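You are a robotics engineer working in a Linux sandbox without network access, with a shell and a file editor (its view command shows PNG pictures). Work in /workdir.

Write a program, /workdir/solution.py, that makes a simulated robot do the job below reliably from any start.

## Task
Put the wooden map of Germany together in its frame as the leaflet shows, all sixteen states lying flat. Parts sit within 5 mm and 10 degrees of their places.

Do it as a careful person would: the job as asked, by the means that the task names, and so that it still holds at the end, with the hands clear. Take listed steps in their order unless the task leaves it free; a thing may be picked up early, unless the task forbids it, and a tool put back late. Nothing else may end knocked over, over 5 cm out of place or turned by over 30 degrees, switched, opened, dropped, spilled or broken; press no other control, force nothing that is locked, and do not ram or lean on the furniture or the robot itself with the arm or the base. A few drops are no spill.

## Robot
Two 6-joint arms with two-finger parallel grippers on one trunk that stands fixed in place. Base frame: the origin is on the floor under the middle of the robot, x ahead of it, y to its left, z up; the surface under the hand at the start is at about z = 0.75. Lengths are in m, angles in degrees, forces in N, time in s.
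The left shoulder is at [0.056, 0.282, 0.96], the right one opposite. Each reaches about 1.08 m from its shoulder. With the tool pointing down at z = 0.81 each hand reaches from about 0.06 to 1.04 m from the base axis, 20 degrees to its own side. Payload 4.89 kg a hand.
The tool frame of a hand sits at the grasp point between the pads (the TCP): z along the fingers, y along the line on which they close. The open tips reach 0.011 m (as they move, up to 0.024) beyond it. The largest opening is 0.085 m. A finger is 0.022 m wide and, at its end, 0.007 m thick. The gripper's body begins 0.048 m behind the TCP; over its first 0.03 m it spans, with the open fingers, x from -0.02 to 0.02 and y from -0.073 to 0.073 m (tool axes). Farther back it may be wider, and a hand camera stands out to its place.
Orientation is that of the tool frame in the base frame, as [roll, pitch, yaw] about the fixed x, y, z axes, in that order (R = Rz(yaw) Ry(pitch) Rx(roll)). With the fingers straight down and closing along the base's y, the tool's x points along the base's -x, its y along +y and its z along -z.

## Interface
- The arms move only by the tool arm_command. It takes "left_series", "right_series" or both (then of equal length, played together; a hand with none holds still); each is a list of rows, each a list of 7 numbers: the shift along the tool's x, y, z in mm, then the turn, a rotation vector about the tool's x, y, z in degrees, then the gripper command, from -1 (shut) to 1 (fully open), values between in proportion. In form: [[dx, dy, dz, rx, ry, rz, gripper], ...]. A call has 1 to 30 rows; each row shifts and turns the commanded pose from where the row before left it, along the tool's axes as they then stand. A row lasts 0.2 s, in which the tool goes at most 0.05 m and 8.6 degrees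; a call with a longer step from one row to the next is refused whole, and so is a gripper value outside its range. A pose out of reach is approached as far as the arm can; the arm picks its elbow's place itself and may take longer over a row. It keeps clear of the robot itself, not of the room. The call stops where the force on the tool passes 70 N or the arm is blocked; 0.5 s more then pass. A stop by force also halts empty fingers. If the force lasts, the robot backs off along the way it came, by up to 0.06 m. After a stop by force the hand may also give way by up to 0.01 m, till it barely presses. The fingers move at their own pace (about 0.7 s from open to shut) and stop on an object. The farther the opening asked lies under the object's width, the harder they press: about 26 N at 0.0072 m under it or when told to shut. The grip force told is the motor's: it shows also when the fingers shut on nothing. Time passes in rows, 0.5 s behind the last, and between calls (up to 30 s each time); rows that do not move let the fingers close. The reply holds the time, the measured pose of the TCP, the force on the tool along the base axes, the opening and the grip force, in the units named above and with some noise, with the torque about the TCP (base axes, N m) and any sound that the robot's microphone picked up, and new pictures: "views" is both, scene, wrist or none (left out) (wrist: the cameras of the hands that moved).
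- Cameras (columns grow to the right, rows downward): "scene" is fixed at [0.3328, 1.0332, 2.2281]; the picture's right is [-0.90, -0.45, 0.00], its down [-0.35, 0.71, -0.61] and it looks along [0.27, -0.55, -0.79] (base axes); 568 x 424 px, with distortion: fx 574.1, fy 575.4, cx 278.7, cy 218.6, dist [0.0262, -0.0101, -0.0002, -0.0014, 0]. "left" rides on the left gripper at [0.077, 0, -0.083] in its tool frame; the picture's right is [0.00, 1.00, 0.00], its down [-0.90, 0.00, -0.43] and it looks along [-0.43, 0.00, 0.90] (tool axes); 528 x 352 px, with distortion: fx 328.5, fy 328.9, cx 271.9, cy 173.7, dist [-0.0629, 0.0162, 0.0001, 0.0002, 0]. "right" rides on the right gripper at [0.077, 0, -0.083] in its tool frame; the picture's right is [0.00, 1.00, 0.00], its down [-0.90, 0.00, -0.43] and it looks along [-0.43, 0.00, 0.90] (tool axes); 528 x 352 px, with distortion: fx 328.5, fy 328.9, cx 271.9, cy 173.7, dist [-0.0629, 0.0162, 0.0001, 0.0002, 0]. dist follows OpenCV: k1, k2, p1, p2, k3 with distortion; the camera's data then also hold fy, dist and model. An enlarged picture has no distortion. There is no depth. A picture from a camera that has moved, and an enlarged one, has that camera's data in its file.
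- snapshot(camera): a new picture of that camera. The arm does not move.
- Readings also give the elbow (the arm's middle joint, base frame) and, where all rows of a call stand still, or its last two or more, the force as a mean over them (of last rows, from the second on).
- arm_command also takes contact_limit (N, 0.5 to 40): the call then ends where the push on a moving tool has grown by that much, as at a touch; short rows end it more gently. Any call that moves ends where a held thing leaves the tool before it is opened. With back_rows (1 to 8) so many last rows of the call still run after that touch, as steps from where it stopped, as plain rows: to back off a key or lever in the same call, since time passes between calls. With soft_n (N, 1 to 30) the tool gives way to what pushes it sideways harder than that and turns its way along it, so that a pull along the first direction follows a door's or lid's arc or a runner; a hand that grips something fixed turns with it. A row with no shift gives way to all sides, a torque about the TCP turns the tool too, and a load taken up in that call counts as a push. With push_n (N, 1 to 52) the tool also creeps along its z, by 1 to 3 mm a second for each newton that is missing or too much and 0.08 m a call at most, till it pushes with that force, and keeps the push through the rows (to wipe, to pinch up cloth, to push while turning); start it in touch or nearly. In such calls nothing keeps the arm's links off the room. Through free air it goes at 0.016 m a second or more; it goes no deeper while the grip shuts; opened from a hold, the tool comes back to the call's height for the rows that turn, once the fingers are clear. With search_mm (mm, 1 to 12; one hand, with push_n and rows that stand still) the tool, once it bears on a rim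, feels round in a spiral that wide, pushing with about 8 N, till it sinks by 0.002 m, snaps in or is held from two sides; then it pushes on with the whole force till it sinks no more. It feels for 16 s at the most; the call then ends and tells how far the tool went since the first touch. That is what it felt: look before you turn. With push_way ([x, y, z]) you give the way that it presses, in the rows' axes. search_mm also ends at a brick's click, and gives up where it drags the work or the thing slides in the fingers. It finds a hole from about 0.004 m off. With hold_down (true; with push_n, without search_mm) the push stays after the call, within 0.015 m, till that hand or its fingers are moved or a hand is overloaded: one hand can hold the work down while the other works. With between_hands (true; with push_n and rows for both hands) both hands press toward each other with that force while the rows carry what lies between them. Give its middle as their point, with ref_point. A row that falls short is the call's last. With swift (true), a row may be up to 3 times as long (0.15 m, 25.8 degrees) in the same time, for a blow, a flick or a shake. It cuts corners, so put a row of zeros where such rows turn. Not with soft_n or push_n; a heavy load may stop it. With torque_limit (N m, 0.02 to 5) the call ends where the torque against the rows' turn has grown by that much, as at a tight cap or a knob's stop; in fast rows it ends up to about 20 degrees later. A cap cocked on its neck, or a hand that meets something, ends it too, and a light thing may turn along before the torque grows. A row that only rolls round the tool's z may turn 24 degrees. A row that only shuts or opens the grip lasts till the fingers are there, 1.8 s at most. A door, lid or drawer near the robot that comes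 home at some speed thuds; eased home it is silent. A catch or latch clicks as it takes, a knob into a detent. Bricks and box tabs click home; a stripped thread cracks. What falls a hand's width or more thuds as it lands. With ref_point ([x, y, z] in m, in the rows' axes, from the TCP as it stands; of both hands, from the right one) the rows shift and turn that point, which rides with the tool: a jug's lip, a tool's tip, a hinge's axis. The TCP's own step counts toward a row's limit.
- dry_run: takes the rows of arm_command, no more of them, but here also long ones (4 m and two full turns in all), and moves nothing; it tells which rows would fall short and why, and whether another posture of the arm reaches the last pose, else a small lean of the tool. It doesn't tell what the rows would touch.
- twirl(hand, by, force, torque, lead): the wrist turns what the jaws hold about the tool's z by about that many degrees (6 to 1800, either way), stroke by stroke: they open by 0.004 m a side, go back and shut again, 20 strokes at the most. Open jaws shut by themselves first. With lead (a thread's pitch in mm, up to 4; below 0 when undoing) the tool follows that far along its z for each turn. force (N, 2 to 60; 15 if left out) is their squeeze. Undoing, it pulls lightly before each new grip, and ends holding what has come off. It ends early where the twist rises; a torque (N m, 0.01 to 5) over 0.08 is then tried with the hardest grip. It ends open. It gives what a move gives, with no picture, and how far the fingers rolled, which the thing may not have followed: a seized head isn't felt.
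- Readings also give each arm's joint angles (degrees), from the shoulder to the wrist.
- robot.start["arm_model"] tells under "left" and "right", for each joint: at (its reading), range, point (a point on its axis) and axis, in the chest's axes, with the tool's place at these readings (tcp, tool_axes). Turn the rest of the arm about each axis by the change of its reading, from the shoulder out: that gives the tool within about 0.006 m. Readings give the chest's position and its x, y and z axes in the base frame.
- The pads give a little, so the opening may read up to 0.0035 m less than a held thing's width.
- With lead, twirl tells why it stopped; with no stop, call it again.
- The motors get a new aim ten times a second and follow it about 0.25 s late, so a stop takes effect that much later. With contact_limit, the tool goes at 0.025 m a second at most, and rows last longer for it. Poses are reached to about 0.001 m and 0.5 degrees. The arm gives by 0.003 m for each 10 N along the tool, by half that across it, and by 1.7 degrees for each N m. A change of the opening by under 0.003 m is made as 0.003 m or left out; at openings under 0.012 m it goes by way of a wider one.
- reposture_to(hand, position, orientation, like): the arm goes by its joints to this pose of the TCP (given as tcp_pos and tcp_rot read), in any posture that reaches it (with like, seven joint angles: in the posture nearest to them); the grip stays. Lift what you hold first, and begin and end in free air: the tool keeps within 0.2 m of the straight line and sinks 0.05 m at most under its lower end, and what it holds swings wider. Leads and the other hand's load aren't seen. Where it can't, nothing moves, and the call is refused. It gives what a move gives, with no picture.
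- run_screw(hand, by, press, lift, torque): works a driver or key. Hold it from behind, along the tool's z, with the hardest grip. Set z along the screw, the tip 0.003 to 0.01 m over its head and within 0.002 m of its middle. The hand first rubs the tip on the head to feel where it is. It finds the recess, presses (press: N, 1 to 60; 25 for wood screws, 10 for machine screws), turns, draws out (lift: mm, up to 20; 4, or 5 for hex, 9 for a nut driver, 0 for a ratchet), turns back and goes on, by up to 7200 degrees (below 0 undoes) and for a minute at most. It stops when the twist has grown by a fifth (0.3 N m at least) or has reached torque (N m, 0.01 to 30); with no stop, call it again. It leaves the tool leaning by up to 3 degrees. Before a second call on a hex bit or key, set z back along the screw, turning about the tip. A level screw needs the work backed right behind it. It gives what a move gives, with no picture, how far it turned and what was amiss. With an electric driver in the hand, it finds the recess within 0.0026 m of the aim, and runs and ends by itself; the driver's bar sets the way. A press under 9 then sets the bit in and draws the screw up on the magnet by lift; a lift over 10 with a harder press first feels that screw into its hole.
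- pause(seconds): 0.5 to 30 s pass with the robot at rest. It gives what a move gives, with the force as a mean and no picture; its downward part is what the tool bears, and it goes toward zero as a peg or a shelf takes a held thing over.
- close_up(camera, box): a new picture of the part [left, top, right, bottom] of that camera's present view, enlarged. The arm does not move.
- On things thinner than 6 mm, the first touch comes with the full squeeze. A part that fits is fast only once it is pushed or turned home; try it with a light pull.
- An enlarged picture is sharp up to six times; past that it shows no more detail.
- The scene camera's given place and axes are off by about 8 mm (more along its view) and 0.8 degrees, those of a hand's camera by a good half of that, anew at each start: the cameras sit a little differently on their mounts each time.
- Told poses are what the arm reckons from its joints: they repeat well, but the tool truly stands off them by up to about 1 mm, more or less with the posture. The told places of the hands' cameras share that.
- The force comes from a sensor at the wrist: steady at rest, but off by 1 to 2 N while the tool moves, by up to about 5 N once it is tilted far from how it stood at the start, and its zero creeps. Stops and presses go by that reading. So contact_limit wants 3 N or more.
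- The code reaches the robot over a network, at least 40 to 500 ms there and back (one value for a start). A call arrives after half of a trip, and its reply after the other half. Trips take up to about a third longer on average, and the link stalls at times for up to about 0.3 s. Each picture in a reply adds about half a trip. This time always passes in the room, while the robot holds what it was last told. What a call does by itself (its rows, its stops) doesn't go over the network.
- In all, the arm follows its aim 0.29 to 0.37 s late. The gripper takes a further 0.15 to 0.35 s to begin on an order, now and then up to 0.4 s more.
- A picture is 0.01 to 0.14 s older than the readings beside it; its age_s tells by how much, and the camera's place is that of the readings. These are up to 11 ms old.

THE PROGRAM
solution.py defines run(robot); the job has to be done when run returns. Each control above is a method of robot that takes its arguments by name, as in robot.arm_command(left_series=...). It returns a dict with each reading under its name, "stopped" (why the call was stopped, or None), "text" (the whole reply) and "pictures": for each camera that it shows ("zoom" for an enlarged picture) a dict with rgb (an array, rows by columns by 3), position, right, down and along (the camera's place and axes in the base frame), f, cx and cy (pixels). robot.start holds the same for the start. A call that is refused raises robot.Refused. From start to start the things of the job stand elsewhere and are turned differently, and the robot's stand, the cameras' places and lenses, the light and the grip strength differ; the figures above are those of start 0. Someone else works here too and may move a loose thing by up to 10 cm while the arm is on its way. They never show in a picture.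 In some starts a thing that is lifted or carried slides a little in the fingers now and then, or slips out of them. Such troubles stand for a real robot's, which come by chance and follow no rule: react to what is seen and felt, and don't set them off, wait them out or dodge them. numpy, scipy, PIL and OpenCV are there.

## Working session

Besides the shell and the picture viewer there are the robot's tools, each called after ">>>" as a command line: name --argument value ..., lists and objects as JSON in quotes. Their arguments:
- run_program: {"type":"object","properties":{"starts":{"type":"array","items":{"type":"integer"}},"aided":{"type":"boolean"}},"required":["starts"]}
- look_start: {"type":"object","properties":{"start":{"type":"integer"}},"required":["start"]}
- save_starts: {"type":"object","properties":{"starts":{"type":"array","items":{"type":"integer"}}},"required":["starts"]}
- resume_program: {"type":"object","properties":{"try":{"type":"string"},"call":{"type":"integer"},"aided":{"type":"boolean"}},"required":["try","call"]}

Start 0 reads:
time: 0.0
left_tcp_pos: [0.5795, 0.2698, 0.9899]
left_tcp_rot: [180.0, 0.0, 180.0]
left_force: [0.0, 0.0, 0.0]
left_ft_torque: [0.0, 0.0, 0.0]
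left_opening: 0.0851
left_grasp_force: 0.1
left_joint angles: [1.8, 8.3, 0.0, 104.1, 112.4, 90.0, 1.7]
left_elbow: [0.121, 0.411, 1.3811]
right_tcp_pos: [0.5974, -0.2476, 1.0536]
right_tcp_rot: [180.0, 0.0, -180.0]
right_force: [0.0, 0.0, 0.0]
right_ft_torque: [0.0, 0.0, 0.0]
right_opening: 0.0851
right_grasp_force: 0.1
right_joint angles: [4.1, 8.9, 0.0, 93.6, 102.4, 90.0, 4.1]
right_elbow: [0.1248, -0.4078, 1.3799]
chest position: [0.0001, -0.0, 0.96]
chest axes: [[1.0, -0.0004, 0.0], [0.0004, 1.0, 0.0], [0.0, 0.0, 1.0]]
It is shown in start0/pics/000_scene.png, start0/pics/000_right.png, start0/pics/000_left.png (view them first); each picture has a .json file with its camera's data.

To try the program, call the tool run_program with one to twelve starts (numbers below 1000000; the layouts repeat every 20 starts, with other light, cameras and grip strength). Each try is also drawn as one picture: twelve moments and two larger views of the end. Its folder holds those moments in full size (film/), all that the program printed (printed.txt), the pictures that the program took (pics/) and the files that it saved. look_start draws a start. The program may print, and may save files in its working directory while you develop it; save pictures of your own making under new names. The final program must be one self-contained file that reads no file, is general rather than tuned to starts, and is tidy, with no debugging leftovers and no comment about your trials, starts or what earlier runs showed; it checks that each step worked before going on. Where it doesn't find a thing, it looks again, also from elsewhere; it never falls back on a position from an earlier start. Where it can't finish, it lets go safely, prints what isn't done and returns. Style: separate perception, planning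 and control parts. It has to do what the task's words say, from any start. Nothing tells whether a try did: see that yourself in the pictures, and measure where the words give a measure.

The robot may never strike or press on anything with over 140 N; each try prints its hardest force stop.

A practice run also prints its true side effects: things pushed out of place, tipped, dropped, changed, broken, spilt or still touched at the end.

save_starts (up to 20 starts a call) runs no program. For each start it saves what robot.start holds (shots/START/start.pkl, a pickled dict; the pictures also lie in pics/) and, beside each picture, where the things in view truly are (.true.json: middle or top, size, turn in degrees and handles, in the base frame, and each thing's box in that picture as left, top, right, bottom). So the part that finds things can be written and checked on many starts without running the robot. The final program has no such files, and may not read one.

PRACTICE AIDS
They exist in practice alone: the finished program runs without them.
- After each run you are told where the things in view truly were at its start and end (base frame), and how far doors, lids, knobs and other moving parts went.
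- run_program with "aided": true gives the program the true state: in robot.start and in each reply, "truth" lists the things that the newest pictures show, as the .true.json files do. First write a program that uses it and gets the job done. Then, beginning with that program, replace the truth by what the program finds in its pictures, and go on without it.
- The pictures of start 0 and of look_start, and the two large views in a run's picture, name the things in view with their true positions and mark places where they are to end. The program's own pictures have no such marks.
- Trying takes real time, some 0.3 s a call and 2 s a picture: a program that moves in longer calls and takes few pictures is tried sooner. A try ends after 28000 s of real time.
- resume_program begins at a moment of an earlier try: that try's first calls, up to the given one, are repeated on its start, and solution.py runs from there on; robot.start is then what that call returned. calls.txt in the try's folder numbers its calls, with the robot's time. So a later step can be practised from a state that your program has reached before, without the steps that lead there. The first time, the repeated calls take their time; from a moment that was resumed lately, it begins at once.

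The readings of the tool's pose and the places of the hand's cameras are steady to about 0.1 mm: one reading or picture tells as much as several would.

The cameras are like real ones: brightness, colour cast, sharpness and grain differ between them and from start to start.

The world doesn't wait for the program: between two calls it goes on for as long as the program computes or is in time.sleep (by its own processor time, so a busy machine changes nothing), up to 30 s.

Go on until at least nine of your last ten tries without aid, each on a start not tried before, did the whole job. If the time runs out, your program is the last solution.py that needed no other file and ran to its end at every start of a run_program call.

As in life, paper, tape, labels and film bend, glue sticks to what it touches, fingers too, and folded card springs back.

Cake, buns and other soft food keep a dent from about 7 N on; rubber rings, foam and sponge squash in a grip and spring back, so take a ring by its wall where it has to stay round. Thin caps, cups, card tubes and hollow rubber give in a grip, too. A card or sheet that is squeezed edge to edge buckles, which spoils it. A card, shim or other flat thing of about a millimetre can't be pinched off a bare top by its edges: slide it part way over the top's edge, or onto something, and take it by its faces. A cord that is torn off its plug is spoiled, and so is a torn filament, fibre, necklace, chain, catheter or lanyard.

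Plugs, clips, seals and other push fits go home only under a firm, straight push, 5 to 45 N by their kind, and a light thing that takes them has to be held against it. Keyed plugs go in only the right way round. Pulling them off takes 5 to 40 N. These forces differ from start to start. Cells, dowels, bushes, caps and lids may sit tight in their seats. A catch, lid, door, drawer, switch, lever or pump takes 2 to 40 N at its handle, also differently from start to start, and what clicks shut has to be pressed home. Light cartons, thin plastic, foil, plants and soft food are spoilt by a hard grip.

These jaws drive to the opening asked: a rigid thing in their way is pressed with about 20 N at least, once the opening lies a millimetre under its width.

```bash
cd /workdir; ls -laR . | head -50; cat start0/pics/*.json; nproc; free -g; python3 -c "import cv2, scipy, numpy, sys; print(cv2.__version__, scipy.__version__, numpy.__version__, sys.version)"; pip list 2>/dev/null
```

```text
.:
total 16
drwxr-xr-x  4 agent agent 4096 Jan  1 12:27 .
drwxr-xr-x 22 root  root  4096 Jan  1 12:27 ..
drwxr-xr-x  2 agent agent 4096 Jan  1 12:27 pics
drwxr-xr-x  3 agent agent 4096 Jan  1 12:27 start0

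./pics:
total 8
drwxr-xr-x 2 agent agent 4096 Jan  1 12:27 .
drwxr-xr-x 4 agent agent 4096 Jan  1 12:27 ..

./start0:
total 12
drwxr-xr-x 3 agent agent 4096 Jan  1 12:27 .
drwxr-xr-x 4 agent agent 4096 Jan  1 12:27 ..
drwxr-xr-x 2 agent agent 4096 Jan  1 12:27 pics

./start0/pics:
total 988
drwxr-xr-x 2 agent agent   4096 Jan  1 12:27 .
drwxr-xr-x 3 agent agent   4096 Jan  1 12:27 ..
-rw-r--r-- 1 agent agent    270 Jan  1  1970 000_left.json
-rw-r--r-- 1 agent agent 281186 Jan  1  1970 000_left.png
-rw-r--r-- 1 agent agent    273 Jan  1  1970 000_right.json
-rw-r--r-- 1 agent agent 286920 Jan  1  1970 000_right.png
-rw-r--r-- 1 agent agent    277 Jan  1  1970 000_scene.json
-rw-r--r-- 1 agent agent 415184 Jan  1  1970 000_scene.png
{"position": [0.5022, 0.269, 1.072], "right": [-0.0007, 1.0, 0.001], "down": [0.9031, 0.0002, 0.4294], "along": [0.4294, 0.0012, -0.9031], "f": 328.5, "cx": 271.9, "cy": 173.7, "fy": 328.9, "dist": [-0.0629, 0.0162, 0.0001, 0.0002, 0], "model": "radial", "age_s": 0.046}{"position": [0.5199, -0.2473, 1.1368], "right": [-0.0002, 1.0, 0.0009], "down": [0.9032, -0.0001, 0.4291], "along": [0.4291, 0.001, -0.9032], "f": 328.5, "cx": 271.9, "cy": 173.7, "fy": 328.9, "dist": [-0.0629, 0.0162, 0.0001, 0.0002, 0], "model": "radial", "age_s": 0.05}{"position": [0.3328, 1.0332, 2.2281], "right": [-0.895, -0.4461, 0.0], "down": [-0.3524, 0.707, -0.6132], "along": [0.2736, -0.5488, -0.7899], "f": 574.1, "cx": 278.7, "cy": 218.6, "fy": 575.4, "dist": [0.0262, -0.0101, -0.0002, -0.0014, 0], "model": "radial", "age_s": 0.053}2
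               total        used        free      shared  buff/cache   available
Mem:               3           0           3           0           0           3
Swap:              0           0           0
4.12.0 1.16.1 2.3.5 3.13.15 (main, Aug  5 2026, 12:25:43) [GCC 15.3.0]
```

View /workdir/start0/pics/000_scene.png

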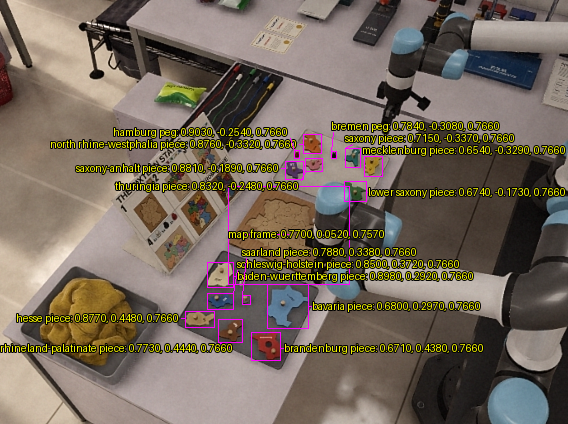

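View /workdir/start0/pics/000_left.png

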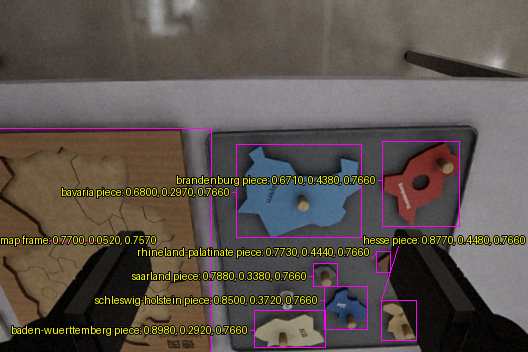

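View /workdir/start0/pics/000_right.png

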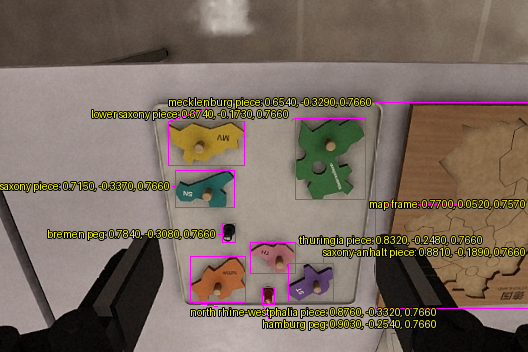

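>>> save_starts --starts '[0,1,2,3,4,5,6,7,8,9,10,11,12,13,14,15,16,17,18,19]'

```text
shots/0: start.pkl, pics/000_scene.true.json, pics/000_right.true.json, pics/000_left.true.json
shots/1: start.pkl, pics/000_scene.true.json, pics/000_right.true.json, pics/000_left.true.json
shots/2: start.pkl, pics/000_scene.true.json, pics/000_right.true.json, pics/000_left.true.json
shots/3: start.pkl, pics/000_scene.true.json, pics/000_right.true.json, pics/000_left.true.json
shots/4: start.pkl, pics/000_scene.true.json, pics/000_right.true.json, pics/000_left.true.json
shots/5: start.pkl, pics/000_scene.true.json, pics/000_right.true.json, pics/000_left.true.json
shots/6: start.pkl, pics/000_scene.true.json, pics/000_right.true.json, pics/000_left.true.json
shots/7: start.pkl, pics/000_scene.true.json, pics/000_right.true.json, pics/000_left.true.json
shots/8: start.pkl, pics/000_scene.true.json, pics/000_right.true.json, pics/000_left.true.json
shots/9: start.pkl, pics/000_scene.true.json, pics/000_right.true.json, pics/000_left.true.json
shots/10: start.pkl, pics/000_scene.true.json, pics/000_right.true.json, pics/000_left.true.json
shots/11: start.pkl, pics/000_scene.true.json, pics/000_right.true.json, pics/000_left.true.json
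shots/12: start.pkl, pics/000_scene.true.json, pics/000_right.true.json, pics/000_left.true.json
shots/13: start.pkl, pics/000_scene.true.json, pics/000_right.true.json, pics/000_left.true.json
shots/14: start.pkl, pics/000_scene.true.json, pics/000_right.true.json, pics/000_left.true.json
shots/15: start.pkl, pics/000_scene.true.json, pics/000_right.true.json, pics/000_left.true.json
shots/16: start.pkl, pics/000_scene.true.json, pics/000_right.true.json, pics/000_left.true.json
shots/17: start.pkl, pics/000_scene.true.json, pics/000_right.true.json, pics/000_left.true.json
shots/18: start.pkl, pics/000_scene.true.json, pics/000_right.true.json, pics/000_left.true.json
shots/19: start.pkl, pics/000_scene.true.json, pics/000_right.true.json, pics/000_left.true.json
```

```bash
cd /workdir; ls shots/0/pics; cat shots/0/pics/000_scene.true.json; echo; python3 -c "
import pickle
d=pickle.load(open('shots/0/start.pkl','rb'))
for k,v in d.items():
    if k=='pictures':
        for c,p in v.items(): print(c,{a:(b.shape if a=='rgb' else b) for a,b in p.items()})
    else: print(k,':',v)
"
```

```text
000_left.json
000_left.png
000_left.true.json
000_right.json
000_right.png
000_right.true.json
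000_scene.json
000_scene.png
000_scene.true.json
{"time_s": 0.0, "things": [{"name": "map frame", "centre": [0.77, 0.052, 0.757], "size": [0.26, 0.33, 0.013], "yaw": -90.0, "tilt": 0, "foot_top_z": [0.75, 0.763], "box": [228, 186, 349, 284]}, {"name": "bavaria piece", "centre": [0.68, 0.297, 0.766], "size": [0.119, 0.126, 0.024], "yaw": -20.0, "tilt": 0, "foot_top_z": [0.754, 0.778], "box": [267, 284, 308, 328]}, {"name": "lower saxony piece", "centre": [0.674, -0.173, 0.766], "size": [0.119, 0.099, 0.024], "yaw": -157.0, "tilt": 0, "foot_top_z": [0.754, 0.778], "box": [344, 181, 366, 201]}, {"name": "north rhine-westphalia piece", "centre": [0.876, -0.332, 0.766], "size": [0.087, 0.084, 0.024], "yaw": -88.0, "tilt": 0, "foot_top_z": [0.754, 0.778], "box": [303, 134, 321, 153]}, {"name": "baden-wuerttemberg piece", "centre": [0.898, 0.292, 0.766], "size": [0.07, 0.087, 0.024], "yaw": -158.0, "tilt": 0, "foot_top_z": [0.754, 0.778], "box": [207, 262, 233, 287]}, {"name": "brandenburg piece", "centre": [0.671, 0.438, 0.766], "size": [0.083, 0.083, 0.024], "yaw": -152.0, "tilt": 0, "foot_top_z": [0.754, 0.778], "box": [251, 332, 280, 360]}, {"name": "mecklenburg piece", "centre": [0.654, -0.329, 0.766], "size": [0.093, 0.06, 0.024], "yaw": -95.0, "tilt": 0, "foot_top_z": [0.754, 0.778], "box": [364, 156, 382, 176]}, {"name": "saxony-anhalt piece", "centre": [0.881, -0.189, 0.766], "size": [0.062, 0.08, 0.024], "yaw": -150.0, "tilt": 0, "foot_top_z": [0.754, 0.778], "box": [285, 161, 303, 179]}, {"name": "hesse piece", "centre": [0.877, 0.448, 0.766], "size": [0.058, 0.086, 0.024], "yaw": -40.0, "tilt": 0, "foot_top_z": [0.754, 0.778], "box": [185, 311, 214, 327]}, {"name": "rhineland-palatinate piece", "centre": [0.773, 0.444, 0.766], "size": [0.058, 0.076, 0.024], "yaw": -30.0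, "tilt": 0, "foot_top_z": [0.754, 0.778], "box": [218, 319, 242, 342]}, {"name": "saxony piece", "centre": [0.715, -0.337, 0.766], "size": [0.076, 0.056, 0.024], "yaw": -99.0, "tilt": 0, "foot_top_z": [0.754, 0.778], "box": [345, 148, 360, 167]}, {"name": "thuringia piece", "centre": [0.832, -0.248, 0.766], "size": [0.066, 0.053, 0.024], "yaw": -105.0, "tilt": 0, "foot_top_z": [0.754, 0.778], "box": [305, 158, 322, 171]}, {"name": "schleswig-holstein piece", "centre": [0.85, 0.372, 0.766], "size": [0.059, 0.059, 0.024], "yaw": -112.0, "tilt": 0, "foot_top_z": [0.754, 0.778], "box": [207, 293, 233, 309]}, {"name": "saarland piece", "centre": [0.788, 0.338, 0.766], "size": [0.024, 0.025, 0.024], "yaw": -70.0, "tilt": 0, "foot_top_z": [0.754, 0.778], "box": [242, 295, 250, 304]}, {"name": "hamburg peg", "centre": [0.903, -0.254, 0.766], "size": [0.018, 0.018, 0.024], "yaw": -149.0, "tilt": 0, "foot_top_z": [0.754, 0.778], "box": [294, 150, 299, 158]}, {"name": "bremen peg", "centre": [0.784, -0.308, 0.766], "size": [0.018, 0.018, 0.024], "yaw": 88.0, "tilt": 0, "foot_top_z": [0.754, 0.778], "box": [331, 151, 336, 158]}]}
stopped : None
text : time: 0.0
left_tcp_pos: [0.5795, 0.2698, 0.9899]
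left_tcp_rot: [180.0, 0.0, 180.0]
left_force: [0.0, 0.0, 0.0]
left_ft_torque: [0.0, 0.0, 0.0]
left_opening: 0.0851
left_grasp_force: 0.1
left_joint angles: [1.8, 8.3, 0.0, 104.1, 112.4, 90.0, 1.7]
left_elbow: [0.121, 0.411, 1.3811]
right_tcp_pos: [0.5974, -0.2476, 1.0536]
right_tcp_rot: [180.0, 0.0, -180.0]
right_force: [0.0, 0.0, 0.0]
right_ft_torque: [0.0, 0.0, 0.0]
right_opening: 0.0851
right_grasp_force: 0.1
right_joint angles: [4.1, 8.9, 0.0, 93.6, 102.4, 90.0, 4.1]
right_elbow: [0.1248, -0.4078, 1.3799]
chest position: [0.0001, -0.0, 0.96]
chest axes: [[1.0, -0.0004, 0.0], [0.0004, 1.0, 0.0], [0.0, 0.0, 1.0]]
time : 0.0
left_tcp_pos : [0.5795, 0.2698, 0.9899]
left_tcp_rot : [180.0, 0.0, 180.0]
left_force : [0.0, 0.0, 0.0]
left_ft_torque : [0.0, 0.0, 0.0]
left_opening : 0.0851
left_grasp_force : 0.1
left_joint angles : [1.8, 8.3, 0.0, 104.1, 112.4, 90.0, 1.7]
left_elbow : [0.121, 0.411, 1.3811]
right_tcp_pos : [0.5974, -0.2476, 1.0536]
right_tcp_rot : [180.0, 0.0, -180.0]
right_force : [0.0, 0.0, 0.0]
right_ft_torque : [0.0, 0.0, 0.0]
right_opening : 0.0851
right_grasp_force : 0.1
right_joint angles : [4.1, 8.9, 0.0, 93.6, 102.4, 90.0, 4.1]
right_elbow : [0.1248, -0.4078, 1.3799]
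chest position : [0.0001, -0.0, 0.96]
chest axes : [[1.0, -0.0004, 0.0], [0.0004, 1.0, 0.0], [0.0, 0.0, 1.0]]
scene {'position': array([0.3328, 1.0332, 2.2281]), 'right': array([-0.895 , -0.4461,  0.    ]), 'down': array([-0.3524,  0.707 , -0.6132]), 'along': array([ 0.2736, -0.5488, -0.7899]), 'f': 574.1, 'cx': 278.7, 'cy': 218.6, 'fy': 575.4, 'dist': array([ 0.0262, -0.0101, -0.0002, -0.0014,  0.    ]), 'model': 'radial', 'age_s': 0.053, 'rgb': (424, 568, 3)}
right {'position': array([ 0.5199, -0.2473,  1.1368]), 'right': array([-2.e-04,  1.e+00,  9.e-04]), 'down': array([ 9.032e-01, -1.000e-04,  4.291e-01]), 'along': array([ 0.4291,  0.001 , -0.9032]), 'f': 328.5, 'cx': 271.9, 'cy': 173.7, 'fy': 328.9, 'dist': array([-0.0629,  0.0162,  0.0001,  0.0002,  0.    ]), 'model': 'radial', 'age_s': 0.05, 'rgb': (352, 528, 3)}
left {'position': array([0.5022, 0.269 , 1.072 ]), 'right': array([-7.e-04,  1.e+00,  1.e-03]), 'down': array([9.031e-01, 2.000e-04, 4.294e-01]), 'along': array([ 0.4294,  0.0012, -0.9031]), 'f': 328.5, 'cx': 271.9, 'cy': 173.7, 'fy': 328.9, 'dist': array([-0.0629,  0.0162,  0.0001,  0.0002,  0.    ]), 'model': 'radial', 'age_s': 0.046, 'rgb': (352, 528, 3)}
arm_model : {'left': {'at': [1.75, 8.26, 0.0, 104.05, 112.36, 89.99, 1.73], 'range': [[-170.0, 170.0], [-95.0, 112.0], [0.0, 0.0], [2.0, 164.0], [-66.0, 273.0], [-170.0, 170.0], [-175.0, 175.0]], 'point': [[0.06, 0.42, 0.0], [0.0558, 0.2821, 0.0], [0.0558, 0.2821, 0.0], [0.1208, 0.4111, 0.4206], [0.4833, 0.4001, 0.2717], [0.4794, 0.2731, 0.2717], [0.5795, 0.27, 0.1718]], 'axis': [[0.0, 0.0, -1.0], [0.0306, 0.9995, 0.0], [0.0, 0.0, 0.0], [0.0306, 0.9995, 0.0], [-0.0306, -0.9995, 0.0], [0.9995, -0.0306, 0.0008], [-0.0008, 0.0003, 1.0]], 'slides': [False, False, False, False, False, False, False], 'tcp':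 [0.5796, 0.27, 0.0298], 'tool_axes': [[-1.0, 0.0004, -0.0008], [0.0004, 1.0, -0.0003], [0.0008, -0.0003, -1.0]]}, 'right': {'at': [4.1, 8.85, 0.0, 93.56, 102.43, 90.01, 4.12], 'range': [[-170.0, 170.0], [-95.0, 112.0], [0.0, 0.0], [2.0, 164.0], [-66.0, 273.0], [-170.0, 170.0], [-175.0, 175.0]], 'point': [[0.06, -0.42, 0.0], [0.0501, -0.2824, 0.0], [0.0501, -0.2824, 0.0], [0.1248, -0.4083, 0.4199], [0.5066, -0.381, 0.3357], [0.4975, -0.2543, 0.3357], [0.5973, -0.2472, 0.2357]], 'axis': [[0.0, 0.0, 1.0], [-0.0714, 0.9974, 0.0], [0.0, 0.0, 0.0], [-0.0714, 0.9974, 0.0], [0.0714, -0.9974, 0.0], [-0.9974, -0.0714, -0.0004], [0.0004, -0.0002, -1.0]], 'slides': [False, False, False, False, False, False, False], 'tcp': [0.5974, -0.2472, 0.0937], 'tool_axes': [[-1.0, 0.0005, -0.0004], [0.0005, 1.0, -0.0002], [0.0004, -0.0002, -1.0]]}}
```

```bash
cd /workdir; mkdir -p v; cat > mont.py <<'E'
import pickle,numpy as np,cv2
for g in range(4):
    rows=[]
    for s in range(g*5,g*5+5):
        d=pickle.load(open(f'shots/{s}/start.pkl','rb'))
        ims=[]
        for c in ['scene','right','left']:
            im=d['pictures'][c]['rgb']
            im=cv2.resize(im,(int(im.shape[1]*380/im.shape[0]),380))
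            ims.append(im)
        r=np.hstack(ims); cv2.putText(r,str(s),(5,30),0,1,(255,255,0),2); rows.append(r)
    w=max(r.shape[1] for r in rows)
    rows=[np.pad(r,((0,0),(0,w-r.shape[1]),(0,0))) for r in rows]
    cv2.imwrite(f'v/m{g}.png',np.vstack(rows)[:,:,::-1])
E
python3 mont.py
```

```text
(no output)
```

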